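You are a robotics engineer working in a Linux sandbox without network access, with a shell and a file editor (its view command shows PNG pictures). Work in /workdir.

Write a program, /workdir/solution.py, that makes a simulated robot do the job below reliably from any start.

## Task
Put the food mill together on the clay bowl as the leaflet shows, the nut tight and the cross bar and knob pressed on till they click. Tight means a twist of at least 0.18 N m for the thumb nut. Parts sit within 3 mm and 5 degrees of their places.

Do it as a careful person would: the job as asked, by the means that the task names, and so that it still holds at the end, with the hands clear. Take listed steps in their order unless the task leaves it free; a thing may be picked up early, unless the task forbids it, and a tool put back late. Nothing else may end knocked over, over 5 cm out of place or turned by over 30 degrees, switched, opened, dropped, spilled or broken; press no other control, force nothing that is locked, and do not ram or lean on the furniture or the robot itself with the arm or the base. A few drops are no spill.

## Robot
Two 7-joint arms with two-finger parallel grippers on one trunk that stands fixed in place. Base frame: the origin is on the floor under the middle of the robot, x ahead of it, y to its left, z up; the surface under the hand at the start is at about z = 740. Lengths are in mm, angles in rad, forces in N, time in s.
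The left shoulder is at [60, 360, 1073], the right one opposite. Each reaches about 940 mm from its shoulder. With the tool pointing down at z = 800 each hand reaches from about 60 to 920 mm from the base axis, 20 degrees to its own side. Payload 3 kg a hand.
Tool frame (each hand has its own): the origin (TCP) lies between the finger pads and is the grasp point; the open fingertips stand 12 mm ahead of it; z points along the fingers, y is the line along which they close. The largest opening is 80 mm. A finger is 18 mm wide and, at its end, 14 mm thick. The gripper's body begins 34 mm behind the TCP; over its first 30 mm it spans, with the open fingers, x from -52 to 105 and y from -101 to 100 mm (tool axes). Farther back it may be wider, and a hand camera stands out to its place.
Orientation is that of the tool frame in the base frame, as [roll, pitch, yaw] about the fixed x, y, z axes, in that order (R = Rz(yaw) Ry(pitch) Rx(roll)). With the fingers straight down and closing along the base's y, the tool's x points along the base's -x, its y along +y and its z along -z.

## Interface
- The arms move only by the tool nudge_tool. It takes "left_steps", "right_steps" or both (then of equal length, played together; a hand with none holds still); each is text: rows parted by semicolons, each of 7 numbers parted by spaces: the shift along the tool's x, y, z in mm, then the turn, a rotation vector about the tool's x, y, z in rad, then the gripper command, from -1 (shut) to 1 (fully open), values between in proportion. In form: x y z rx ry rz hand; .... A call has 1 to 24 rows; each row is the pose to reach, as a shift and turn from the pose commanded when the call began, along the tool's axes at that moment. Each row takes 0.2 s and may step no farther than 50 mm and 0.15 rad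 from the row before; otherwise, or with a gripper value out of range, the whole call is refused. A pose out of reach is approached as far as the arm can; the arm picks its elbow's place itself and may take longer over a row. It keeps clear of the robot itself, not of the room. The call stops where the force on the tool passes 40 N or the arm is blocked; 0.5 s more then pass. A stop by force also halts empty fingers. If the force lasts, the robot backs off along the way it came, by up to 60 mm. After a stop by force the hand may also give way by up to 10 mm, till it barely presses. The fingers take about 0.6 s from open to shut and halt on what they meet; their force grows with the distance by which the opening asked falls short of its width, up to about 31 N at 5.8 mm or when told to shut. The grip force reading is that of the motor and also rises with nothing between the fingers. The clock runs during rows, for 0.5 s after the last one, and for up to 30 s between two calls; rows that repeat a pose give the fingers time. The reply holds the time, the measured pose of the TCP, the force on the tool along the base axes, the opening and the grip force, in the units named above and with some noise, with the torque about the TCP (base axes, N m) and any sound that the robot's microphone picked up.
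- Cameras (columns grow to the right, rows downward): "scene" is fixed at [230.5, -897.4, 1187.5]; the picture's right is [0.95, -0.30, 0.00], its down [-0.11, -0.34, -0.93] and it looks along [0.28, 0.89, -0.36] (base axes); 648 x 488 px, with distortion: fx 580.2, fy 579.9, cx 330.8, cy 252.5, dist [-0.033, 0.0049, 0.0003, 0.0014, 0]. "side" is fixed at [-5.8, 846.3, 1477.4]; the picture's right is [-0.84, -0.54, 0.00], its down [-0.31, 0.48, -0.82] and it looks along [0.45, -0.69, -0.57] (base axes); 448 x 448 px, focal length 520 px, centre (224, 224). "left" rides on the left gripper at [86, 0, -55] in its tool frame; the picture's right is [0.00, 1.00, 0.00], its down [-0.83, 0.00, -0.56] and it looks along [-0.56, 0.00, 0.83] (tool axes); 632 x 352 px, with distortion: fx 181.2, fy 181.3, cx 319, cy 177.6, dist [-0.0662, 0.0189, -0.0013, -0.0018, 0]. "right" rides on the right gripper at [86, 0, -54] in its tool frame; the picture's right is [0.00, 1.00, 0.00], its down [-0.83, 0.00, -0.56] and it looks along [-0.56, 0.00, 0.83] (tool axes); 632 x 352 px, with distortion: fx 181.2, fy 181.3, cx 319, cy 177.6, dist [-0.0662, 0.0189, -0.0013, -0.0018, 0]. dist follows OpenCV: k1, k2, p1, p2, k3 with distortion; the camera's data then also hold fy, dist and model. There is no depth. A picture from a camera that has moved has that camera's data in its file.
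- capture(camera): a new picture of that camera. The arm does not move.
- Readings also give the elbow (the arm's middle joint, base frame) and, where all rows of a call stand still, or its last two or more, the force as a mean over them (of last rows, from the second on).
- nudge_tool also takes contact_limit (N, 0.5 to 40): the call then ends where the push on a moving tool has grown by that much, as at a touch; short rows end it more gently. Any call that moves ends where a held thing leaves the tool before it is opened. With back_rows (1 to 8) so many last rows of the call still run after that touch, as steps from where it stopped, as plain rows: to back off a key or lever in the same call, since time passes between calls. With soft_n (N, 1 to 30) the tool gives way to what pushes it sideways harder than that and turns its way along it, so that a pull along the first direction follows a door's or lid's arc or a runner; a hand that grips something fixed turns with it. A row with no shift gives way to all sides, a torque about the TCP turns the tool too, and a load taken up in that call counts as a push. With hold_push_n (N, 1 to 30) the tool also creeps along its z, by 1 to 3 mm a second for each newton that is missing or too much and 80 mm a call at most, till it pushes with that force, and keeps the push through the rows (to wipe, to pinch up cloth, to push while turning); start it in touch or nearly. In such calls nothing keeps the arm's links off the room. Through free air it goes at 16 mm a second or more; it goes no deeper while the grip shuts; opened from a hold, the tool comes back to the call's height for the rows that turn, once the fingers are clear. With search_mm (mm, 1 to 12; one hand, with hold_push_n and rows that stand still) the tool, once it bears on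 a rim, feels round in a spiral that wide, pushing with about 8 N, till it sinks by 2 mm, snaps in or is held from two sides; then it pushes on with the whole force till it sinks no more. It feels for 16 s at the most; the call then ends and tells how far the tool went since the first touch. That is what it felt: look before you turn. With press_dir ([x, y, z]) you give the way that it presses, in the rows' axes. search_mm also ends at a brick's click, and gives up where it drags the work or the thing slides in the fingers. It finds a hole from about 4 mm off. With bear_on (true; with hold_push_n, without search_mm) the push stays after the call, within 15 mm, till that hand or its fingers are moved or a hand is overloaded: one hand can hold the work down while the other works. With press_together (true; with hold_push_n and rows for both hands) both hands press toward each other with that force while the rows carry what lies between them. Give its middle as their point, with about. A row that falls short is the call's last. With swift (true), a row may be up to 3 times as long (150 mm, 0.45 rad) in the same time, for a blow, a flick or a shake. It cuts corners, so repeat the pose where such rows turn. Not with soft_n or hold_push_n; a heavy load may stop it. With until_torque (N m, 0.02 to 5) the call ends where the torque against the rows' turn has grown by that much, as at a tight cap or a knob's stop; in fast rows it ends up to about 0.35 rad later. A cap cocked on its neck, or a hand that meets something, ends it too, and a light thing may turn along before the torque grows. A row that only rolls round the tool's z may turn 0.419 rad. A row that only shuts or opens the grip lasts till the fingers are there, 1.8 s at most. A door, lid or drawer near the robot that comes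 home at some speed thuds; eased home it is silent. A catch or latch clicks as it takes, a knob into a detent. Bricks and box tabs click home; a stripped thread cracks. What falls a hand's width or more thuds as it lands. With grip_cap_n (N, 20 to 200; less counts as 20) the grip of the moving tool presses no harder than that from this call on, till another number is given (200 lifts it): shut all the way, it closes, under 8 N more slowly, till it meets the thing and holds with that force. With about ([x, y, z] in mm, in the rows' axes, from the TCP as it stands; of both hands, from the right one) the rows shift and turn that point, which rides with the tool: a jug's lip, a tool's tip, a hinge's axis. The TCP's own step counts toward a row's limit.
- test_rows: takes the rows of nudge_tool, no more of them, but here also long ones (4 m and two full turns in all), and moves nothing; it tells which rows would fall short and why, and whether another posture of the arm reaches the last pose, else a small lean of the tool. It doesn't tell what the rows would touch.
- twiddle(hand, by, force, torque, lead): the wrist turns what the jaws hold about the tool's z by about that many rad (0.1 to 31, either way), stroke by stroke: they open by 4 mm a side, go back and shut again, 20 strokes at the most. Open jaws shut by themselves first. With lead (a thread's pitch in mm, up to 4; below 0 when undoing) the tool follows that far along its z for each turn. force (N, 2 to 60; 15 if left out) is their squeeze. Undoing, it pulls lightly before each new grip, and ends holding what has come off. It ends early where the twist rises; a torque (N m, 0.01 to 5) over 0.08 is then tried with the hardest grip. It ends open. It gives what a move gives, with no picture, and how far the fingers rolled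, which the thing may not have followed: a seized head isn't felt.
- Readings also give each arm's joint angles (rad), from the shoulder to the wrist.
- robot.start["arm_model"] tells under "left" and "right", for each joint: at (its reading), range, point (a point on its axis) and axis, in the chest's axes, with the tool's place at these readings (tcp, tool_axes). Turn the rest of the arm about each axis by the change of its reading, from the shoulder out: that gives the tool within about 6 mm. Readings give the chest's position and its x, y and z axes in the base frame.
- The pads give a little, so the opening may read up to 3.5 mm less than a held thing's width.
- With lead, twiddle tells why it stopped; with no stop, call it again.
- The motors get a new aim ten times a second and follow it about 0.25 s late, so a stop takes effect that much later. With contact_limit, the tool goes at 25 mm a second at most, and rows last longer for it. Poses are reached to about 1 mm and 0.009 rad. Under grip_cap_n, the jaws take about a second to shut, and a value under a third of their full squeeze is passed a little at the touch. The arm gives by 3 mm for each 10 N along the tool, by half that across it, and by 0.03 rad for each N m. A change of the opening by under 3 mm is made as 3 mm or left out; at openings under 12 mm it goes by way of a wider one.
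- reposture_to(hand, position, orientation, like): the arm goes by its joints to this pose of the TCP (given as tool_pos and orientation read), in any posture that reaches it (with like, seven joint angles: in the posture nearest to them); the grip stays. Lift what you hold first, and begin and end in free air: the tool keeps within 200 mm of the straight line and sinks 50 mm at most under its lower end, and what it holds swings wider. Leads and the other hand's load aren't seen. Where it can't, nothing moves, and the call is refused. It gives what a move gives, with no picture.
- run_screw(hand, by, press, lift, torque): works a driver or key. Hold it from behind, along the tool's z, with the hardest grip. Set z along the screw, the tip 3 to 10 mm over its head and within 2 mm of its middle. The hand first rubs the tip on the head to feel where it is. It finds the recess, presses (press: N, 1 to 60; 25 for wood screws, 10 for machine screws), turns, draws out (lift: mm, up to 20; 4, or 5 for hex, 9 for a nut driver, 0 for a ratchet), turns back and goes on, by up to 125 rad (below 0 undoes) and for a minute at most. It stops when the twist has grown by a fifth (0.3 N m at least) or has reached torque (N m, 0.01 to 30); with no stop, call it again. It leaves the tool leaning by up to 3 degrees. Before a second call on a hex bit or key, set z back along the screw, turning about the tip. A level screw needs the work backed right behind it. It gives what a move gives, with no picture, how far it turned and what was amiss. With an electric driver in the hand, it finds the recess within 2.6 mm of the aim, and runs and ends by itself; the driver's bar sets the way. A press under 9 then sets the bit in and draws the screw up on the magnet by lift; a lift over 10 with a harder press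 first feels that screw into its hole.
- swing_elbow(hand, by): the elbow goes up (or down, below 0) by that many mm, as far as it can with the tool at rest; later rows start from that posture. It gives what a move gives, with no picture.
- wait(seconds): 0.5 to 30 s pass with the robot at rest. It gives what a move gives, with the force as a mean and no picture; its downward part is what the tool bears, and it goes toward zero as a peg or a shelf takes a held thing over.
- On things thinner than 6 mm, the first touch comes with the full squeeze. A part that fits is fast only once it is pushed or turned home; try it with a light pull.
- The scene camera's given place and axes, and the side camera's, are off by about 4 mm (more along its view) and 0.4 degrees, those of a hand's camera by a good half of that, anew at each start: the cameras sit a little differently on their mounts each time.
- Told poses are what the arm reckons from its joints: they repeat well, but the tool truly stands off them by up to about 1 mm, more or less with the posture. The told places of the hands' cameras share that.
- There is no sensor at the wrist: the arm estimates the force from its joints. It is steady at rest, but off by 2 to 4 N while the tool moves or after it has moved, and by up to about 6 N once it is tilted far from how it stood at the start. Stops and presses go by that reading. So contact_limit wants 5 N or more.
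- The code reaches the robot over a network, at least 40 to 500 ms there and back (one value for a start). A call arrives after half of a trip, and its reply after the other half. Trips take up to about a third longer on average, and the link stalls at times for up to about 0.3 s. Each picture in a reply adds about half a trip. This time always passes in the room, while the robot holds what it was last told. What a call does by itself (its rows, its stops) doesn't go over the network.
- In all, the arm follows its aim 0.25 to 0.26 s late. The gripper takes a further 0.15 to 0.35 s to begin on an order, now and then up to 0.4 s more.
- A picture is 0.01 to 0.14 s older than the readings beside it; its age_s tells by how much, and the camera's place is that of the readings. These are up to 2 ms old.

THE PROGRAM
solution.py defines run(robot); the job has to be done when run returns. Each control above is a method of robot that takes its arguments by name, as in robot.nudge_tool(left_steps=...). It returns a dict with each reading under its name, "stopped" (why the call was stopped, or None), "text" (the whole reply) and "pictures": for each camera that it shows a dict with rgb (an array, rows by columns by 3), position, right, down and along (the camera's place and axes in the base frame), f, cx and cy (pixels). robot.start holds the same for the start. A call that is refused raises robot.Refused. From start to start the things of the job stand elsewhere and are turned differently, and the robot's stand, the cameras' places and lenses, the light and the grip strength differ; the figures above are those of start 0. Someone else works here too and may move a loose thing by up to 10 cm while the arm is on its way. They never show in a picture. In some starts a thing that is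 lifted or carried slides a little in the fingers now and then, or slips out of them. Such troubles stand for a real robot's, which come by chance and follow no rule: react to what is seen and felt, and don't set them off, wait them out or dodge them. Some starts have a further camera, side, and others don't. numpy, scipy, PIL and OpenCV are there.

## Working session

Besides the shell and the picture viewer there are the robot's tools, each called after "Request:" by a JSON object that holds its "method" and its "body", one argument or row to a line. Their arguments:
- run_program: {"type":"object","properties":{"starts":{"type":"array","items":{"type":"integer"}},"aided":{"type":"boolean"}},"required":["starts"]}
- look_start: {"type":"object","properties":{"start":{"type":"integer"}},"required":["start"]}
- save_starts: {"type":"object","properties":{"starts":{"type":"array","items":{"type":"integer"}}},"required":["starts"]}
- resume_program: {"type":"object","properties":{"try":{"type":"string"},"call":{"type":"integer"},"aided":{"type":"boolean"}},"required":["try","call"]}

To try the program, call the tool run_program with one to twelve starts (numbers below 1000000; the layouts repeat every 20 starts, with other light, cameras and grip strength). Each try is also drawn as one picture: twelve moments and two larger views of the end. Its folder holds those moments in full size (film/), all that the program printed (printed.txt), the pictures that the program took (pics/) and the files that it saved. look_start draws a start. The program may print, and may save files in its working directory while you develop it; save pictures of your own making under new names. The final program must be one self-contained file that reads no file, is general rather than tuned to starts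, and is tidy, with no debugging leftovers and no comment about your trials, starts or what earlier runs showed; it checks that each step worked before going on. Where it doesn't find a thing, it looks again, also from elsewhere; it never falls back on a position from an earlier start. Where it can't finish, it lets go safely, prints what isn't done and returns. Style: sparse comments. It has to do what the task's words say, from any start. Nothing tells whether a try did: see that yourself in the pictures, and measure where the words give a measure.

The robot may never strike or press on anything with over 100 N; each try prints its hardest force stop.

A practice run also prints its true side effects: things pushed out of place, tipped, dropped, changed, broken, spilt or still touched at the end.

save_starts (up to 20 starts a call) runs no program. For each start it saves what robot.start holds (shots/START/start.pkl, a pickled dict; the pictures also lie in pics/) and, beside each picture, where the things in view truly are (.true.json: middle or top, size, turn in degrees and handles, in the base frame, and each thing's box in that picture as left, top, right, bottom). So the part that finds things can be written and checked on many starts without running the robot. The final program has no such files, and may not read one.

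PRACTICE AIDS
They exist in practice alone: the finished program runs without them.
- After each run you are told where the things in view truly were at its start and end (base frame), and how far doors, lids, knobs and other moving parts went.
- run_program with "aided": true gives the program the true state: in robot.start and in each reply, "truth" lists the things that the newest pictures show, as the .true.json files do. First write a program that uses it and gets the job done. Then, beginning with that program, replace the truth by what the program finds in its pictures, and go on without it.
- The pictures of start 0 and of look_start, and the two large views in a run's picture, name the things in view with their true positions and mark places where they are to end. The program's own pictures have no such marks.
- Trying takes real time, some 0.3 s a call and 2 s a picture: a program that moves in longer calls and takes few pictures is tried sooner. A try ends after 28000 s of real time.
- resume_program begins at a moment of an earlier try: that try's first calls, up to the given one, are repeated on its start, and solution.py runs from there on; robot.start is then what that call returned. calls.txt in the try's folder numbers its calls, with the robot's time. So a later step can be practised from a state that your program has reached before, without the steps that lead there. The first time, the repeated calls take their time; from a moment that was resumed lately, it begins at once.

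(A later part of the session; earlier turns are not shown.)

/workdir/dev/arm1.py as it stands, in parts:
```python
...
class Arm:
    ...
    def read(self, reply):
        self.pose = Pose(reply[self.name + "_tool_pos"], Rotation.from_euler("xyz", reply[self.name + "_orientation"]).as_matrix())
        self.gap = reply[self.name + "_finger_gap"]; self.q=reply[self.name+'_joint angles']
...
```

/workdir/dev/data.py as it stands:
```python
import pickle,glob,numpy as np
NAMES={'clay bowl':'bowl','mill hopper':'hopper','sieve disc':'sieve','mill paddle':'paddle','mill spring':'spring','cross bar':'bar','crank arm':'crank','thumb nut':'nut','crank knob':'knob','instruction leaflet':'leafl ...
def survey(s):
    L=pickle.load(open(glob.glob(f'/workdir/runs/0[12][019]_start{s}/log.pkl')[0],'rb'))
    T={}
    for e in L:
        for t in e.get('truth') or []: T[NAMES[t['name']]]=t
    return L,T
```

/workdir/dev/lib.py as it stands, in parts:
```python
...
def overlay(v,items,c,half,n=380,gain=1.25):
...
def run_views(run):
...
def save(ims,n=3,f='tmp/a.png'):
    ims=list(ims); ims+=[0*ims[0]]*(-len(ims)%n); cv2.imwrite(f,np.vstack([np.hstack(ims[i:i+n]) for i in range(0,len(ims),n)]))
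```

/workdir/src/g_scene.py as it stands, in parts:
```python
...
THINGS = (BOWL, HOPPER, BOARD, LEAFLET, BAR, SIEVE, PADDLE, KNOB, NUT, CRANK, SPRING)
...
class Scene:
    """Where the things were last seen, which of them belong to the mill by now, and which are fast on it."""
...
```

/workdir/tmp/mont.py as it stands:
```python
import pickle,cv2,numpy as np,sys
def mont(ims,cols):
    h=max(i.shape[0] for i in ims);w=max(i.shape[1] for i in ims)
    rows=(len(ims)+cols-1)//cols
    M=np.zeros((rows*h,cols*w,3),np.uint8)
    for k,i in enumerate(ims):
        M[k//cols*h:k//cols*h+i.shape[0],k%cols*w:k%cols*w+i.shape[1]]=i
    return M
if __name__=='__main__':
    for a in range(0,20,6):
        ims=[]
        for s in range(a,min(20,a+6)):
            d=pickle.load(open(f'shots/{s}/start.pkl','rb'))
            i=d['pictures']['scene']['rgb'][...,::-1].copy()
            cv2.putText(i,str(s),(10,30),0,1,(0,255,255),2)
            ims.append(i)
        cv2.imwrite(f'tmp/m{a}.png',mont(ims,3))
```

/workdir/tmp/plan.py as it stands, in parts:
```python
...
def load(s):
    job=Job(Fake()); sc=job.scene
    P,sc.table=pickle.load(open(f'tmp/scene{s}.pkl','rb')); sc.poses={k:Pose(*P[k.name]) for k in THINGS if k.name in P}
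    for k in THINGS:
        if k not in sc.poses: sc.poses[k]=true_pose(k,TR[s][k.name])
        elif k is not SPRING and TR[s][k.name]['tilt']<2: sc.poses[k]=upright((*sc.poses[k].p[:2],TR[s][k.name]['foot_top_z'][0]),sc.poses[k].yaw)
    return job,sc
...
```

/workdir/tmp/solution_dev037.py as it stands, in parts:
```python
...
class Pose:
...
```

```bash
cd /workdir; for r in runs/042_*; do echo $r; cat $r/x.txt; done
```

```text
runs/042_start70
knob   from 174 | tilt   0 z [740, 778] r 303 | seen tilt 0 d 1 plan 2.1 direct
nut    from 170 | tilt   0 z [740, 755] r 518 | seen tilt 0 d 1 plan 2.2 direct
crank  from 140 | tilt   0 z [740, 766] r 226 | seen tilt 15 d 4 plan 6.6 direct
bar    from 163 | tilt   0 z [755, 763] r 330 | seen tilt 0 d 1 plan 4.1 direct
spring from 163 | tilt  90 z [737, 762] r 185 | seen tilt 90 d 2 plan 8.0 relay
paddle from 146 | tilt   0 z [740, 832] r 205 | seen tilt 0 d 1 plan 4.1 direct
sieve  from 146 | tilt   0 z [740, 761] r 259 | seen tilt 0 d 2 plan 6.8 direct
hopper from 103 | tilt   0 z [740, 821] r 213 | seen tilt 1 d 2 plan 3.0 direct
runs/042_start71
knob   from 173 | tilt   0 z [740, 778] r 273 | seen tilt 0 d 1 plan 2.1 direct
nut    from 170 | tilt  90 z [735, 769] r 504 | seen tilt 90 d 3 plan 10.9 relay
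crank  from 139 | tilt   0 z [740, 766] r 287 | seen tilt 0 d 2 plan 2.9 direct
bar    from 162 | tilt   0 z [755, 763] r 246 | seen tilt 0 d 1 plan 3.5 direct
spring from 139 | tilt   0 z [740, 775] r 463 | seen tilt 0 d 2 plan 3.0 direct
paddle from 156 | tilt   0 z [740, 832] r 190 | seen tilt 0 d 1 plan 4.0 direct
sieve  from 145 | tilt   0 z [740, 761] r 248 | seen tilt 0 d 2 plan 4.4 direct
hopper from 102 | tilt   0 z [740, 821] r 287 | seen tilt 1 d 2 plan 2.5 direct
runs/042_start72
knob   from 173 | tilt   0 z [740, 778] r 346 | seen tilt 0 d 1 plan 2.4 direct
nut    from 170 | tilt   0 z [740, 755] r 415 | seen tilt 0 d 1 plan 2.2 direct
crank  from 162 | tilt   0 z [747, 773] r 235 | seen tilt 0 d 1 plan 2.8 direct
bar    from 172 | tilt  26 z [740, 837] r 171 | NOT FOUND NOPLAN
spring from 162 | tilt   0 z [740, 775] r 362 | seen tilt 0 d 3 plan 2.9 direct
paddle from 145 | tilt 116 z [683, 841] r 290 | NOT FOUND NOPLAN
sieve  from 159 | tilt   0 z [740, 761] r 157 | seen tilt 0 d 1 plan 6.4 direct
hopper from 103 | tilt   0 z [740, 821] r 315 | seen tilt 1 d 3 plan 2.9 direct
runs/042_start73
knob   from 148 | tilt   0 z [740, 778] r 335 | seen tilt 0 d 2 plan 2.3 direct
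nut    from 169 | tilt   0 z [740, 755] r 494 | seen tilt 0 d 1 plan 2.1 direct
crank  from 161 | tilt   0 z [755, 781] r 368 | seen tilt 0 d 2 plan 2.9 direct
bar    from 161 | tilt 180 z [755, 763] r 291 | seen tilt 0 d 2 plan 4.7 direct
spring from 161 | tilt  90 z [740, 759] r 244 | seen tilt 90 d 1 plan 8.9 relay
paddle from 156 | tilt   0 z [740, 832] r 153 | seen tilt 0 d 2 plan 5.1 direct
sieve  from 145 | tilt   0 z [740, 761] r 265 | seen tilt 0 d 2 plan 4.4 direct
hopper not dropped
hopper over bowl
runs/042_start74
knob   from 174 | tilt  80 z [735, 774] r 518 | seen tilt 81 d 2 plan 6.0 relay
nut    from 170 | tilt   0 z [740, 755] r 288 | seen tilt 0 d 2 plan 2.0 direct
crank  from 143 | tilt   9 z [747, 786] r 285 | seen tilt 12 d 2 plan 2.7 direct
bar    from 162 | tilt   0 z [755, 763] r 239 | seen tilt 0 d 2 plan 3.8 direct
spring over bowl
```

Request:
{"method": "run_program", "body": {
  "starts": [75,76,77,78,79],
  "aided": true
}}

```text
start 75: the program ran to its end; ended at 371 s after 149 calls; force stops 0; side effects: none; picture: runs/043_start75/film.png
truly, at the start (base frame, mm): clay bowl middle [572.0, 41.0, 781.0], turned -95.0 degrees; mill hopper middle [472.0, 355.0, 780.0], turned 3.0 degrees; sieve disc middle [389.0, 46.0, 750.0], turned -77.0 degrees; mill paddle middle [643.0, -188.0, 786.0], turned 174.0 degrees; mill spring middle [563.0, -118.0, 757.0], turned 94.0 degrees; crank arm middle [598.0, -398.0, 763.0], turned -16.0 degrees; cross bar middle [488.0, -223.0, 759.0], turned -90.0 degrees; thumb nut middle [634.0, -414.0, 747.0], turned 29.0 degrees; crank knob middle [327.0, -140.0, 759.0], turned 137.0 degrees; wide drying board middle [448.0, -242.0, 748.0], turned -90.0 degrees; instruction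 leaflet middle [849.0, -247.0, 873.0], turned -89.0 degrees
truly, at the end (base frame, mm): clay bowl middle [572.0, 41.0, 781.0], turned -95.0 degrees; mill hopper middle [472.0, 355.0, 780.0], turned 3.0 degrees; sieve disc middle [389.0, 46.0, 750.0], turned -77.0 degrees; mill paddle middle [643.0, -188.0, 786.0], turned 174.0 degrees; mill spring middle [554.0, -201.0, 750.0], turned 174.0 degrees; crank arm middle [590.0, -361.0, 753.0], turned -36.0 degrees; cross bar middle [494.0, -222.0, 759.0], turned -91.0 degrees; thumb nut middle [634.0, -414.0, 747.0], turned 29.0 degrees; crank knob middle [328.0, -141.0, 759.0], turned 138.0 degrees; wide drying board middle [448.0, -242.0, 748.0], turned -90.0 degrees; instruction leaflet middle [849.0, -247.0, 873.0], turned -89.0 degrees

start 76: the program ran to its end; ended at 234 s after 120 calls; force stops 0; side effects: none; picture: runs/043_start76/film.png
truly, at the start (base frame, mm): clay bowl middle [551.0, 23.0, 781.0], turned -175.0 degrees; mill hopper middle [458.0, 345.0, 780.0], turned 8.0 degrees; sieve disc middle [352.0, 22.0, 750.0], turned 115.0 degrees; mill paddle middle [564.0, -209.0, 786.0], turned 163.0 degrees; mill spring middle [285.0, -235.0, 757.0], turned 119.0 degrees; crank arm middle [487.0, -447.0, 753.0], turned -9.0 degrees; cross bar middle [440.0, -215.0, 759.0], turned -90.0 degrees; thumb nut middle [662.0, -327.0, 747.0], turned -139.0 degrees; crank knob middle [579.0, -378.0, 759.0], turned -38.0 degrees; wide drying board middle [400.0, -235.0, 748.0], turned -90.0 degrees; instruction leaflet middle [809.0, -276.0, 873.0], turned -87.0 degrees
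truly, at the end (base frame, mm): clay bowl middle [551.0, 23.0, 781.0], turned -175.0 degrees; mill hopper middle [458.0, 345.0, 780.0], turned 8.0 degrees; sieve disc middle [352.0, 22.0, 750.0], turned 115.0 degrees; mill paddle middle [564.0, -208.0, 786.0], turned 161.0 degrees; mill spring middle [285.0, -235.0, 757.0], turned 119.0 degrees; crank arm middle [486.0, -454.0, 753.0], turned -23.0 degrees; cross bar middle [489.0, -82.0, 752.0], turned -52.0 degrees; thumb nut middle [654.0, -237.0, 747.0], turned -117.0 degrees; crank knob middle [582.0, -377.0, 759.0], turned -38.0 degrees; wide drying board middle [400.0, -235.0, 748.0], turned -90.0 degrees; instruction leaflet middle [809.0, -276.0, 873.0], turned -87.0 degrees

start 77: the program ran to its end; ended at 498 s after 220 calls; force stops 0; side effects: none; picture: runs/043_start77/film.png
truly, at the start (base frame, mm): clay bowl middle [590.0, 163.0, 781.0], turned -91.0 degrees; mill hopper middle [599.0, 508.0, 780.0], turned -136.0 degrees; sieve disc middle [487.0, 384.0, 750.0], turned -83.0 degrees; mill paddle middle [626.0, -8.0, 786.0], turned -90.0 degrees; mill spring middle [376.0, -90.0, 764.0], turned -143.0 degrees; crank arm middle [480.0, -266.0, 753.0], turned -170.0 degrees; cross bar middle [450.0, -87.0, 759.0], turned -88.0 degrees; thumb nut middle [688.0, -145.0, 747.0], turned 94.0 degrees; crank knob middle [539.0, -122.0, 759.0], turned 106.0 degrees; instruction leaflet middle [839.0, -101.0, 873.0], turned -95.0 degrees; wide drying board middle [411.0, -108.0, 748.0], turned -88.0 degrees
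truly, at the end (base frame, mm): clay bowl middle [530.0, 147.0, 781.0], turned -92.0 degrees; mill hopper middle [564.0, 322.0, 784.0], turned -109.0 degrees; sieve disc middle [487.0, 384.0, 750.0], turned -83.0 degrees; mill paddle middle [615.0, -70.0, 786.0], turned -104.0 degrees; mill spring middle [416.0, -87.0, 757.0], turned -87.0 degrees; crank arm middle [480.0, -265.0, 753.0], turned -173.0 degrees; cross bar middle [453.0, -76.0, 759.0], turned -81.0 degrees; thumb nut middle [689.0, -145.0, 747.0], turned 94.0 degrees; crank knob middle [539.0, -122.0, 759.0], turned 106.0 degrees; instruction leaflet middle [839.0, -101.0, 873.0], turned -95.0 degrees

start 78: the program ran to its end; ended at 430 s after 212 calls; force stops 0; side effects: none; picture: runs/043_start78/film.png
truly, at the start (base frame, mm): clay bowl middle [495.0, 221.0, 781.0], turned 13.0 degrees; mill hopper middle [688.0, 567.0, 780.0], turned -92.0 degrees; sieve disc middle [694.0, 253.0, 750.0], turned -158.0 degrees; mill paddle middle [691.0, 48.0, 786.0], turned -95.0 degrees; mill spring middle [442.0, -85.0, 764.0], turned 164.0 degrees; crank arm middle [591.0, -274.0, 753.0], turned -107.0 degrees; cross bar middle [549.0, -45.0, 759.0], turned -93.0 degrees; thumb nut middle [695.0, -108.0, 747.0], turned 64.0 degrees; crank knob middle [460.0, -265.0, 759.0], turned 105.0 degrees; wide drying board middle [508.0, -63.0, 748.0], turned -93.0 degrees; instruction leaflet middle [913.0, -100.0, 873.0], turned -93.0 degrees
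truly, at the end (base frame, mm): clay bowl middle [495.0, 221.0, 781.0], turned 13.0 degrees; mill hopper middle [629.0, 397.0, 780.0], turned -80.0 degrees; sieve disc middle [694.0, 253.0, 750.0], turned -158.0 degrees; mill paddle middle [606.0, 125.0, 786.0], turned -114.0 degrees; mill spring middle [437.0, -99.0, 765.0], turned 176.0 degrees; crank arm middle [638.0, -279.0, 753.0], turned -64.0 degrees; cross bar middle [553.0, -45.0, 759.0], turned -95.0 degrees; thumb nut middle [685.0, -61.0, 747.0], turned 5.0 degrees; crank knob middle [492.0, -215.0, 755.0], turned 148.0 degrees

start 79: the program ran to its end; ended at 293 s after 162 calls; force stops 0; side effects: none; picture: runs/043_start79/film.png
truly, at the start (base frame, mm): clay bowl middle [660.0, 136.0, 781.0], turned -91.0 degrees; mill hopper middle [801.0, 395.0, 780.0], turned -101.0 degrees; sieve disc middle [536.0, 448.0, 750.0], turned 3.0 degrees; mill paddle middle [704.0, -62.0, 786.0], turned 72.0 degrees; mill spring middle [481.0, -259.0, 764.0], turned -154.0 degrees; crank arm middle [663.0, -305.0, 753.0], turned 121.0 degrees; cross bar middle [554.0, -99.0, 759.0], turned -78.0 degrees; thumb nut middle [739.0, -194.0, 747.0], turned -7.0 degrees; crank knob middle [539.0, -338.0, 759.0], turned -124.0 degrees; wide drying board middle [519.0, -126.0, 748.0], turned -78.0 degrees
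truly, at the end (base frame, mm):
```

```bash
cd /workdir; for r in runs/043_*; do echo $r; cat $r/x.txt; done; grep -v '^      \.' runs/043_start79/log.txt | tail -12 | cut -c1-200; tail -5 runs/043_start79/printed.txt
```

```text
runs/043_start75
knob   from 172 | tilt   0 z [740, 778] r 302 | seen tilt 0 d 2 plan 2.1 direct
nut trouble the nut was not found
crank  from 165 | tilt   0 z [740, 766] r 401 | seen tilt 0 d 2 plan 2.4 direct
bar    from 161 | tilt   0 z [755, 763] r 273 | seen tilt 0 d 2 plan 3.5 direct
spring over bowl
runs/043_start76
knob   from 171 | tilt   0 z [740, 778] r 400 | seen tilt 0 d 1 plan 2.1 direct
nut    from 169 | tilt   0 z [740, 755] r 279 | seen tilt 0 d 1 plan 2.1 direct
crank  from 161 | tilt   0 z [740, 766] r 480 | seen tilt 0 d 2 plan 3.8 direct
bar over bowl
runs/043_start77
knob   from 149 | tilt   0 z [740, 778] r 288 | seen tilt 0 d 2 plan 2.1 direct
nut    from 145 | tilt   0 z [740, 755] r 322 | seen tilt 0 d 1 plan 3.8 direct
crank  from 162 | tilt   0 z [740, 766] r 440 | seen tilt 0 d 1 plan 8.3 relay
bar    from 162 | tilt   0 z [755, 763] r 273 | seen tilt 0 d 2 plan 3.5 direct
spring from 140 | tilt  90 z [744, 769] r 303 | seen tilt 90 d 1 plan 12.6 relay
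paddle not dropped
sieve  from 145 | tilt   0 z [740, 761] r 245 | seen tilt 0 d 2 plan 4.9 direct
hopper over bowl
runs/043_start78
knob   from 173 | tilt  80 z [731, 778] r 433 | seen tilt 81 d 1 plan 5.8 relay
nut    from 170 | tilt 180 z [740, 755] r 338 | seen tilt 0 d 1 plan 2.5 direct
crank  from 162 | tilt   0 z [740, 766] r 517 | seen tilt 0 d 1 plan 2.5 direct
bar    from 138 | tilt   0 z [755, 763] r 270 | seen tilt 0 d 2 plan 3.7 direct
spring from 162 | tilt  90 z [755, 774] r 322 | seen tilt 90 d 9 plan 7.7 relay
paddle from 154 | tilt   0 z [740, 832] r 146 | seen tilt 0 d 1 plan 4.2 direct
sieve  from 146 | tilt   0 z [740, 761] r 203 | seen tilt 0 d 2 plan 4.2 direct
hopper from 102 | tilt   0 z [740, 821] r 224 | seen tilt 0 d 3 plan 3.1 direct
runs/043_start79
knob   from 172 | tilt   0 z [740, 778] r 487 | seen tilt 0 d 1 plan 2.4 direct
nut    from 170 | tilt   0 z [740, 755] r 338 | seen tilt 0 d 20 plan 5.6 direct
crank  from 162 | tilt   0 z [740, 766] r 440 | seen tilt 0 d 2 plan 4.6 direct
bar    from 161 | tilt   0 z [755, 763] r 256 | seen tilt 1 d 4 plan 5.1 direct
spring from 161 | tilt   0 z [747, 782] r 432 | seen tilt 0 d 90 plan 3.1 direct
paddle over bowl
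 229.5 #125 options bar 65 [[5.10 left] [5.30 left]] 
 235.3 #127 options spring 256 [[3.20 left] [3.20 left]] 
 250.1 #135 search spring 0.99 (480.6 -259.5 747.0 y-0.0 t0.0,0.1)  TRUE(481.0 -259.0 747 y-154 t0)
 251.6 #136 grasp spring (480.9 -259.3 769.0 y15.0 t0.0,0.1)  TRUE(481.0 -259.0 747 y-154 t0)
 260.4 #140 INJECT spring 170.02 (568.3 -142.3 922.8 y-13.7 t0.1,-0.0)  TRUE(481.0 -259.0 747 y-154 t0)
 261.9 #141 SLIP spring (568.4 -141.9 901.0 y-28.7 t0.1,-0.0)  TRUE(481.0 -259.0 747 y-154 t0)
 270.7 #148 search spring 1.01 (536.2 -188.0 747.0 y0.0 t-0.0,0.0)  TRUE(481.0 -259.0 747 y-154 t0)
 270.7 #148 options spring 65 [[3.10 left] [3.10 left]] 
 270.7 #149 options paddle 137 [[4.60 left] [4.60 left]] 
 280.1 #156 search paddle 1.00 (703.2 -62.1 739.9 y72.5 t0.1,0.1)  TRUE(704.0 -62.0 740 y72 t0)
 282.5 #157 grasp paddle (703.3 -62.1 803.9 y-92.5 t0.1,0.1)  TRUE(704.0 -62.0 740 y72 t0)
 291.3 #161 INJECT paddle 163.22 (679.6 72.6 959.4 y-80.8 t-0.4,0.2)  TRUE(704.0 -62.0 740 y72 t0)
```

```bash
cd /workdir && cat dev/lib.py; cat src/a_geom.py src/b_shape.py
```

```text
import sys,pickle,glob,time
sys.path[:0]=['/workdir/dev','/workdir/tmp']
from data import *
from mont import mont
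for f in sorted(glob.glob('/workdir/src/*.py')): exec(compile(open(f).read(),f,'exec'))
np.set_printoptions(precision=2,suppress=True,linewidth=200)
def tint_of(pics):
    t=np.vstack([chroma(p['rgb'])[:222:3,::3].reshape(-1,2) for p in pics]); return np.median(t[t[:,0]<np.percentile(t[:,0],15)+.05],0)
def views_of(L,mounts=None):
    out=[]
    for cam in ('left','right'):
        E=[e for e in L if e['cam']==cam and 'p' in e]
        if not E: continue
        tint=tint_of([e['pic'] for e in E])
        bias=np.median([(camera_pose(e['pic'])@MOUNT.inv).p-e['p'] for e in E],0)
        for e in E:
            v=View(e['pic'],(camera_pose(e['pic'])@MOUNT.inv).moved(-bias),mounts[cam] if mounts else MOUNT,e['gap'],tint); v.cam=cam; v.tag=e['tag']; out.append(v)
    return out
def overlay(v,items,c,half,n=380,gain=1.25):
    u,w=v.project(np.array(c,float)); h=half*181/max(v.pose.inv(c)[2],20); s=n/2/h
    im=cv2.warpAffine(np.ascontiguousarray(v.rgb[...,::-1]),np.array([[-1/s,0,u+h],[0,-1/s,w+h]]),(n,n),flags=cv2.INTER_CUBIC|cv2.WARP_INVERSE_MAP)
    im=np.clip(im*gain,0,255).astype(np.uint8)
    for sh,pose in items:
        P,T,ok=sh.edges(pose.inv(v.pose.p)); P=pose(P[ok])
        if len(P): P=P[v.sees(P)]
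        for a,b in v.project(P): cv2.circle(im,(int(round((u+h-a)*s)),int(round((w+h-b)*s))),1,(0,0,255),-1)
    return im
def label(im,t): cv2.putText(im,t,(4,16),0,.5,(0,255,255),1); return im

def cviews(L):
    V=views_of(L); M={c:calibrate([v for v in V if v.cam==c and v.gap>79]) for c in {v.cam for v in V}}
    return views_of(L,M)
def gsolve(f,D,items,reaches,free=(0,1,5),log=True):
    """items: list of [pose, views]"""
    n=len(D); m=len(free)
    for reach in reaches:
        N=n+m*len(items); H=np.eye(N)*.02; G=np.zeros(N); sh=f(**D); alts=[f(**{**D,k:D[k]+1e-4}) for k in D]; rr=[]
        for i,(pose,V) in enumerate(items):
            idx=np.r_[0:n,n+m*i:n+m*i+m]
            for v in V:
                eye=pose.inv(v.pose.p); P,T,ok=sh.edges(eye); ok&=v.sees(pose(P))
                if ok.sum()<5: continue
                W=pose(P[ok]); uv=v.project(W); t=unit(v.project(pose(P[ok]+.1*T[ok]))-uv); nn=np.c_[t[:,1],-t[:,0]]
                off,w=v.find_edges(uv,nn,reach); w=w/(1+(off/(reach/4))**2); J=[]
                for a in alts:
                    P2=a.edges(eye)[0]; J.append(((v.project(pose(P2[ok]))-uv)*nn).sum(1)/1e-4 if len(P2)==len(P) else 0*off)
                for k in free:
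                    e=np.zeros(6); e[k]=1e-5; J.append(((v.project(pose.moved(e[:3],e[3:])(P[ok]))-uv)*nn).sum(1)/1e-5)
                J=np.array(J).T; H[np.ix_(idx,idx)]+=J.T@(J*w[:,None]); G[idx]+=J.T@(w*off); rr+=list(off[w>.1])
        x=np.linalg.solve(H,G)
        for i,k in enumerate(D): D[k]+=x[i]
        for i,it in enumerate(items): e=np.zeros(6); e[list(free)]=x[n+m*i:n+m*i+m]; it[0]=it[0].moved(e[:3],e[3:])
    if log: print({k:round(float(v),2) for k,v in D.items()},'res %.2f'%np.median(np.abs(rr)))
def tpose(t,z=740): return upright((*t['centre'][:2],z),np.radians(t['yaw']))
def run_views(run):
    L=pickle.load(open(f'/workdir/runs/{run}/log.pkl','rb')); cal=L[-1]['arms']; out=[]
    for e in L:
        if e['tag']!='pic': continue
        m,b,t=cal[e['cam']]
        class Lazy(dict):
            def __missing__(s,k,e=e,m=m,b=b,t=t):
                s['v']=View(e['pic'],(camera_pose(e['pic'])@MOUNT.inv).moved(-b),Pose(m,MOUNT.R),e['gap'],t); return s['v']
        d=Lazy(e); d['T']={NAMES[t['name']]:t for t in e.get('truth') or []}; out.append(d)
    return out
def pic_views(run):
    """views by call number, rebuilt from pics/ and log.txt"""
    import json,re,functools
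    from PIL import Image
    d=f'/workdir/runs/{run}'
    calls=[int(l.split()[0]) for l in open(d+'/calls.txt') if l.strip().endswith('capture')]
    files=[f for f in sorted(glob.glob(d+'/pics/*.png')) if not f.split('/')[-1].startswith('000')]
    rows=[(int(m[1]),m[2],vec(*map(float,m[3].split())),float(m[4])) for m in re.finditer(r'\. +[\d.]+ #(\d+) (\w) n\d+ \(([-\d. ]+) y.*? gap ([\d.]+)',open(d+'/log.txt').read())]
    E={}
    for n,f in zip(calls,files):
        cam=f.split('_')[-1][:-4]; r=[r for r in rows if r[0]<n and r[1]==cam[0]][-1]
        E[n]=dict(cam=cam,f=f,p=r[2],gap=r[3],pic=json.load(open(f[:-3]+'json')))
    def full(e): return {**e['pic'],'rgb':np.array(Image.open(e['f']).convert('RGB'))}
    cal={}
    for cam in ('left','right'):
        S=[e for e in E.values() if e['cam']==cam][:5]
        bias=np.median([(camera_pose(e['pic'])@MOUNT.inv).p-e['p'] for e in S],0); tint=tint_of([full(e) for e in S])
        mk=lambda e,m,bias=bias,tint=tint: View(full(e),(camera_pose(e['pic'])@MOUNT.inv).moved(-bias),m,e['gap'],tint)
        cal[cam]=(mk,calibrate([mk(e,MOUNT) for e in S]))
    return functools.cache(lambda n: cal[E[n]['cam']][0](E[n],cal[E[n]['cam']][1])),list(E)
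def note(*a): pass
def P(p): 
    z=p.R[:,2]; return '(%.1f %.1f %.1f y%.1f t%.1f)'%(*p.p,np.degrees(p.yaw),np.degrees(p.tilt))
def save(ims,n=3,f='tmp/a.png'):
    ims=list(ims); ims+=[0*ims[0]]*(-len(ims)%n); cv2.imwrite(f,np.vstack([np.hstack(ims[i:i+n]) for i in range(0,len(ims),n)]))
"""Assembles the food mill on the clay bowl. Lengths in mm, angles in rad, forces in N."""
import collections
import contextlib
import copy
import functools
import itertools
import math
import operator

import cv2
import numpy as np
from scipy import ndimage
from scipy.spatial import KDTree
from scipy.spatial.transform import Rotation

UP = np.array([0.0, 0.0, 1.0])
TABLE = 740.0
first = operator.itemgetter(0)


# ---------------------------------------------------------------- geometry

def vec(*values):
    return np.array(values, float)


def unit(v):
    return v / np.maximum(np.linalg.norm(v, axis=-1, keepdims=True), 1e-9)


def norm(v):
    return float(np.linalg.norm(v))


def wrap(angle, period=2 * math.pi):
    return (angle + period / 2) % period - period / 2


def heading(v):
    return math.atan2(v[1], v[0])


def level(angle):
    return vec(math.cos(angle), math.sin(angle), 0)


def turn(rotvec):
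    return cv2.Rodrigues(np.asarray(rotvec, float))[0]


def rotvec(matrix):
    return Rotation.from_matrix(matrix).as_rotvec()


class Pose:
    def __init__(self, p=(0, 0, 0), R=np.eye(3)):
        self.p, self.R = np.array(p, float), np.array(R, float)

    def __matmul__(self, other):
        return Pose(self(other.p), self.R @ other.R)

    def __call__(self, points):
        return np.asarray(points, float) @ self.R.T + self.p

    @property
    def inv(self):
        return Pose(-self.R.T @ self.p, self.R.T)

    @property
    def yaw(self):
        return math.atan2(self.R[1, 0] - self.R[0, 1], self.R[0, 0] + self.R[1, 1])

    @property
    def tilt(self):
        return math.acos(np.clip(self.R[2, 2], -1, 1))

    def moved(self, shift=(0, 0, 0), spin=(0, 0, 0)):
        return Pose(self.p + shift, turn(spin) @ self.R)

    def raised(self, dz):
        return self.moved(dz * UP)

    def at_height(self, z):
        return self.raised(z - self.p[2])

    def apart(self, other):
        return norm(self.p - other.p), norm(rotvec(self.R @ other.R.T))


def upright(p, yaw=0.0):
    return Pose(p, turn(yaw * UP))


def hand_pose(p, yaw, pitch=0.0, roll=0.0):
    """Fingers down, the camera looking along yaw; pitch swings the fingers on that way, roll to its left."""
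    return Pose(p, turn(yaw * UP) @ turn([0, -pitch, 0]) @ turn([roll, 0, 0]) @ np.diag([-1.0, 1, -1]))


# ---------------------------------------------------------------- edge models

class Shape:
    """The edges of a part in its own frame: z up its axis, the origin in its underside."""

    def __init__(self):
        self.points, self.tangents, self.facing, self.averted = np.zeros((4, 0, 3))
        self.bands = np.zeros((0, 5))
        self.discs = np.zeros((0, 4))
        self.plates = []
        self.wells = []

    def curve(self, points, tangents, facing=0.0, averted=0.0):
        """An edge that shows where one face looks at the eye and the other away from it."""
        self.points = np.vstack([self.points, points])
        self.tangents = np.vstack([self.tangents, unit(tangents)])
        self.facing = np.vstack([self.facing, facing * np.ones_like(points)])
        self.averted = np.vstack([self.averted, averted * np.ones_like(points)])
        return self

    def line(self, a, b, facing=(0, 0, 0), step=1.5):
        a, b = vec(*a), vec(*b)
        n = max(1, round((norm(b - a) - 1) / step))
        share = (np.arange(n)[:, None] + 1) / (n + 1)
        return self.curve(a + share * (b - a), np.tile(b - a, (n, 1)), vec(*facing))

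    def ring(self, r, z, at=(0, 0), faces=(), span=(0, 2 * math.pi), rise=0.0):
        n = max(4, int(np.clip(4 * round(r), 20, 140) * (span[1] - span[0]) / 2 / math.pi))
        share = (np.arange(n) + 0.5) / n
        a = span[0] + share * (span[1] - span[0])
        radial = np.c_[np.cos(a), np.sin(a), np.zeros(n)]
        along = np.cross(UP, radial) * r * (span[1] - span[0]) + rise * UP
        normals = [out * radial + up * UP for out, up in faces]
        return self.curve(vec(*at, z) + r * radial + np.outer(share * rise, UP), along, *normals)

    def lathe(self, profile, at=(0, 0), solid=True, step=1.5):
        for (r0, z0), (r1, z1) in zip(profile, profile[1:]):
            if z1 > z0:
                n = max(1, round((z1 - z0) / step))
                share = (np.arange(n) + 0.5) / n
                rows = np.c_[np.tile(at, (n, 1)), r0 + share * (r1 - r0), z0 + share * (z1 - z0)]
                self.bands = np.vstack([self.bands, np.c_[rows, np.full(n, (r1 - r0) / (z1 - z0))]])
                if solid:
                    self.discs = np.vstack([self.discs, rows, [*at, r0, z0], [*at, r1, z1]])
        return self

    def rounded(self, profile):
        """A turned body of which nothing but the outline shows."""
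        faces = [(0, -1)] + [(z1 - z0, r0 - r1) for (r0, z0), (r1, z1) in zip(profile, profile[1:])] + [(0, 1)]
        for (r, z), below, above in zip(profile, faces, faces[1:]):
            if below[0] * above[1] > below[1] * above[0]:
                self.ring(r, z, faces=(below, above)).ring(r, z, faces=(above, below))
        return self.lathe(profile)

    def outline(self, corners, z, step=1.5):
        for a, b in zip(corners, corners[1:] + corners[:1]):
            self.line((*a, z), (*b, z), step=step)
        return self

    def plate(self, corners, z0, z1, step=1.5):
        """A convex plate; its corners run anticlockwise."""
        self.outline(corners, z1, step)
        for a, b in zip(corners, corners[1:] + corners[:1]):
            self.line((*a, z0), (*b, z0), unit(vec(b[1] - a[1], a[0] - b[0], 0)), step)
        self.plates.append((np.array(corners, float), z1))
        return self

    def hides(self, points, eye):
        rays = eye - points
        rise = np.where(np.abs(rays[:, 2]) < 1e-3, 1e-3, rays[:, 2])

        def crossing(z):
            share = (z - points[:, 2, None]) / rise[:, None]
            between = (share * np.abs(rise[:, None]) > 0.4) & (share < 1)
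            return points[:, None, :2] + share[..., None] * rays[:, None, :2], between

        xy, between = crossing(self.discs[:, 3])
        hidden = (between & (((xy - self.discs[:, :2]) ** 2).sum(2) < (self.discs[:, 2] - 0.25) ** 2)).any(1)
        for corners, z in self.plates:
            xy, between = crossing(z)
            side, off = unit(np.roll(corners, -1, 0) - corners), xy - corners
            hidden |= between[:, 0] & (side[:, 0] * off[..., 1] - side[:, 1] * off[..., 0] > -0.3).all(1)
        for r_in, r_out, z in self.wells:
            xy, between = crossing(z)
            inside = np.hypot(points[:, 0], points[:, 1]) < r_in
            reach = np.linalg.norm(xy[:, 0], axis=1)
            hidden |= between[:, 0] & np.where(inside, reach > r_in - 1, reach < r_out + 1)
        return hidden

    def edges(self, eye):
        """Points and tangents of all edges as seen from the eye, and which of them show."""
        at, r, z, slope = self.bands[:, :2], *self.bands[:, 2:].T
        to_eye = eye[:2] - at
        cosine = (r + slope * (eye[2] - z)) / np.maximum(np.linalg.norm(to_eye, axis=1), 1e-6)
        points, tangents = [self.points], [self.tangents]
        shown = [(((eye - self.points) * self.facing).sum(1) >= 0) & (((eye - self.points) * self.averted).sum(1) <= 0)]
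        for side in (-1, 1):
            a = np.arctan2(to_eye[:, 1], to_eye[:, 0]) + side * np.arccos(np.clip(cosine, -1, 1))
            points.append(np.c_[at[:, 0] + r * np.cos(a), at[:, 1] + r * np.sin(a), z])
            tangents.append(unit(np.cross(np.c_[np.cos(a), np.sin(a), -slope], eye - points[-1])))
            shown.append(np.abs(cosine) < 0.98)
        points = np.vstack(points)
        return points, np.vstack(tangents), np.hstack(shown) & ~self.hides(points, eye)


def box(x0, x1, y0, y1):
    return [(x0, y0), (x1, y0), (x1, y1), (x0, y1)]


def slab(x0, x1, y0, y1, z, step=5):
    """Points on a level rectangle."""
    xs, ys = (np.linspace(a, b, math.ceil((b - a) / step) + 1) for a, b in ((x0, x1), (y0, y1)))
    return np.array(list(itertools.product(xs, ys, [z])))


def turned(profile, at=(0, 0), step=5):
    """Points on a turned surface."""
    line = np.vstack([np.linspace(a, b, math.ceil(math.dist(a, b) / step) + 1) for a, b in zip(profile, profile[1:])])
    return np.array([vec(*at, z) + r * level(a) for r, z in line
                     for a in np.linspace(0, 2 * math.pi, math.ceil(7 * r / step) + 2)[1:]])
```

```bash
cd /workdir && cat > tmp/b1.py <<'EOF'
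import pickle,cv2,numpy as np
L=pickle.load(open('runs/041_start66/log.pkl','rb'))
P={e['n']:e for e in L if e['tag']=='pic'}
print([n for n in P if 300<n<350])
ns=[n for n in P if 300<n<317][-1:]+[n for n in P if 326<n<337][-1:]+[n for n in P if 337<n<347][-1:]
L2=pickle.load(open('runs/041_start68/log.pkl','rb'))
Q=[e for e in L2 if e['tag']=='pic' and e['load']=='bar'][-1]
ims=[P[n]['pic']['rgb'] for n in ns]+[Q['pic']['rgb']]
ims=[cv2.resize(i[20:300,110:530],None,fx=2,fy=2,interpolation=cv2.INTER_CUBIC) for i in ims]
cv2.imwrite('tmp/a.png',np.vstack([np.hstack(ims[:2]),np.hstack(ims[2:])])[...,::-1])
EOF
python3 tmp/b1.py
```

```text
[306, 308, 310, 322, 324, 326, 330, 332, 334, 342, 344, 346]
```

View /workdir/tmp/a.png

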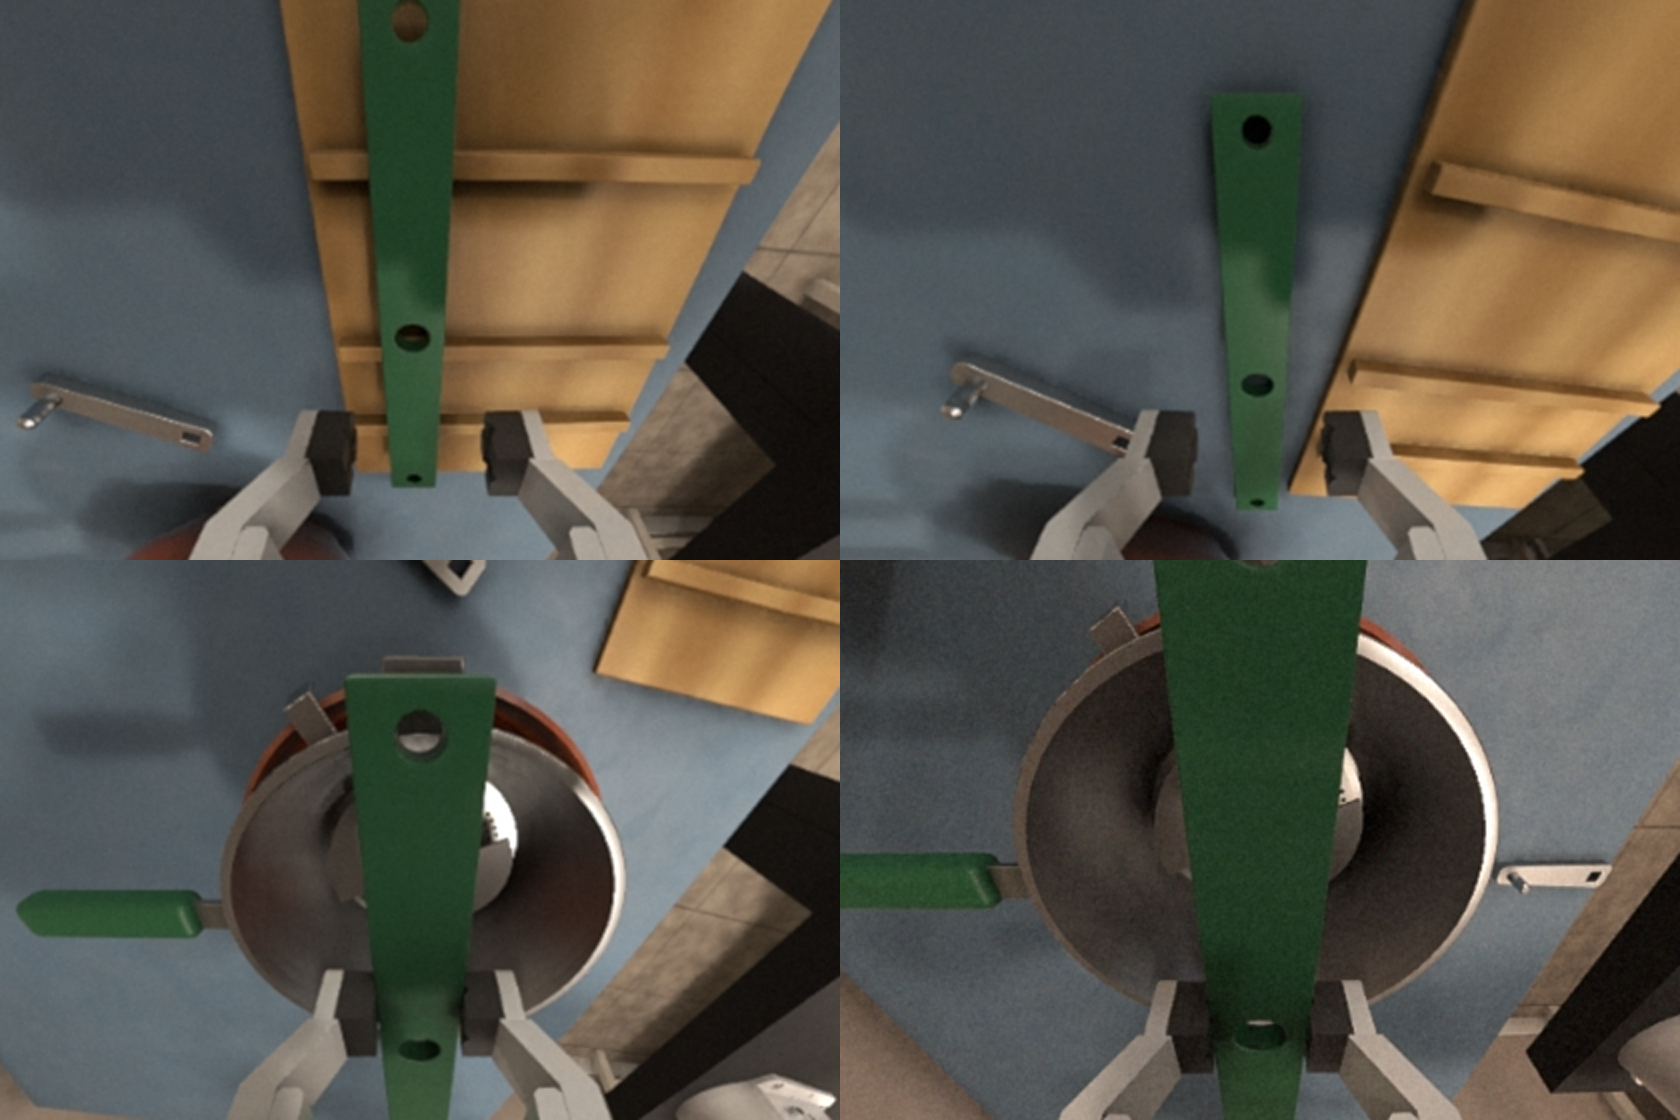

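```bash
cd /workdir && cat > tmp/ld.py <<'EOF'
exec(open('/workdir/dev/lib.py').read())
KINDS={k.name:k for k in THINGS}
def landed(run):
    L=pickle.load(open(f'/workdir/runs/{run}/log.pkl','rb')); V=run_views(run); out={}
    for e in L:
        if e['tag']=='landed':
            sc=Scene(); sc.table=e['table']; sc.hopper_yaw=e['yaw']; sc.poses={KINDS[k]:Pose(*v) for k,v in e['poses'].items()}
            out[e['kind']]=dict(scene=sc,truth=e['truth'],V=[v for v in V if e['n0']<v['n']<=e['n']],before=[v for v in V if v['n']<=e['n0']])
    return out
EOF
cat > tmp/l1.py <<'EOF'
exec(open('/workdir/tmp/ld.py').read())
ims=[]
for run,k,half in (('042_start72','bar',130),('042_start72','paddle',90),('043_start78','nut',25),('043_start78','spring',40)):
    d=landed(run)[k]; t=d['truth'][k]; print(run,k,t)
    for v in d['V'][:3]: ims.append(overlay(v['v'],[],t['centre'],half,n=330))
save(ims,3)
EOF
python3 tmp/l1.py; grep "search paddle\|search bar" runs/042_start72/log.txt | cut -c1-160
```

```text
042_start72 bar {'name': 'cross bar', 'centre': [526.0, -38.0, 788.0], 'size': [208.0, 24.0, 8.0], 'yaw': -85.0, 'tilt': 26, 'foot_top_z': [740.0, 837.0]}
042_start72 paddle {'name': 'mill paddle', 'centre': [669.0, -133.0, 762.0], 'size': [100.0, 100.0, 92.0], 'yaw': 69.0, 'tilt': 116, 'foot_top_z': [683.0, 841.0]}
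043_start78 nut {'name': 'thumb nut', 'centre': [685.0, -61.0, 747.0], 'size': [26.0, 26.0, 15.0], 'yaw': 5.0, 'tilt': 180, 'foot_top_z': [740.0, 755.0]}
043_start78 spring {'name': 'mill spring', 'centre': [437.0, -99.0, 765.0], 'size': [20.0, 19.0, 35.0], 'yaw': 176.0, 'tilt': 90, 'foot_top_z': [755.0, 774.0]}
  41.7 #21 search bar 0.98 (478.1 -116.7 753.4 y88.8 t-0.2,-0.1)  TRUE(478.0 -118.0 755 y-91 t0)
  41.7 #21 search paddle 0.74 (623.5 -75.9 739.1 y174.8 t-0.3,-0.4)  TRUE(623.0 -78.0 740 y-6 t0)
 222.3 #104 search bar 1.10 (478.5 -117.7 754.6 y88.8 t-0.5,-0.1)  TRUE(478.0 -118.0 755 y-91 t0)
 244.9 #119 search bar 0.43 (546.3 -24.8 741.8 y83.4 t0.1,0.2)  TRUE(526.0 -38.0 740 y-85 t26)
 285.0 #139 search bar 0.39 (518.7 -30.8 753.7 y100.1 t0.2,-0.4)  TRUE(526.0 -38.0 740 y-85 t26)
 285.0 #139 search paddle 0.75 (623.4 -75.9 739.5 y174.8 t-0.1,-0.6)  TRUE(623.0 -78.0 740 y-6 t0)
 355.0 #169 search paddle 0.90 (623.1 -76.5 740.2 y174.2 t-0.1,-0.1)  TRUE(623.0 -78.0 740 y-6 t0)
 378.0 #184 search paddle 0.49 (651.2 -92.8 782.7 y91.1 t-22.1,47.0)  TRUE(669.0 -133.0 683 y69 t116)
 423.5 #205 search bar 0.40 (518.8 -30.8 754.9 y100.2 t0.2,-0.4)  TRUE(526.0 -38.0 740 y-85 t26)
 423.5 #205 search paddle 0.51 (651.8 -92.5 781.4 y91.2 t-22.0,47.2)  TRUE(669.0 -133.0 683 y69 t116)
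```

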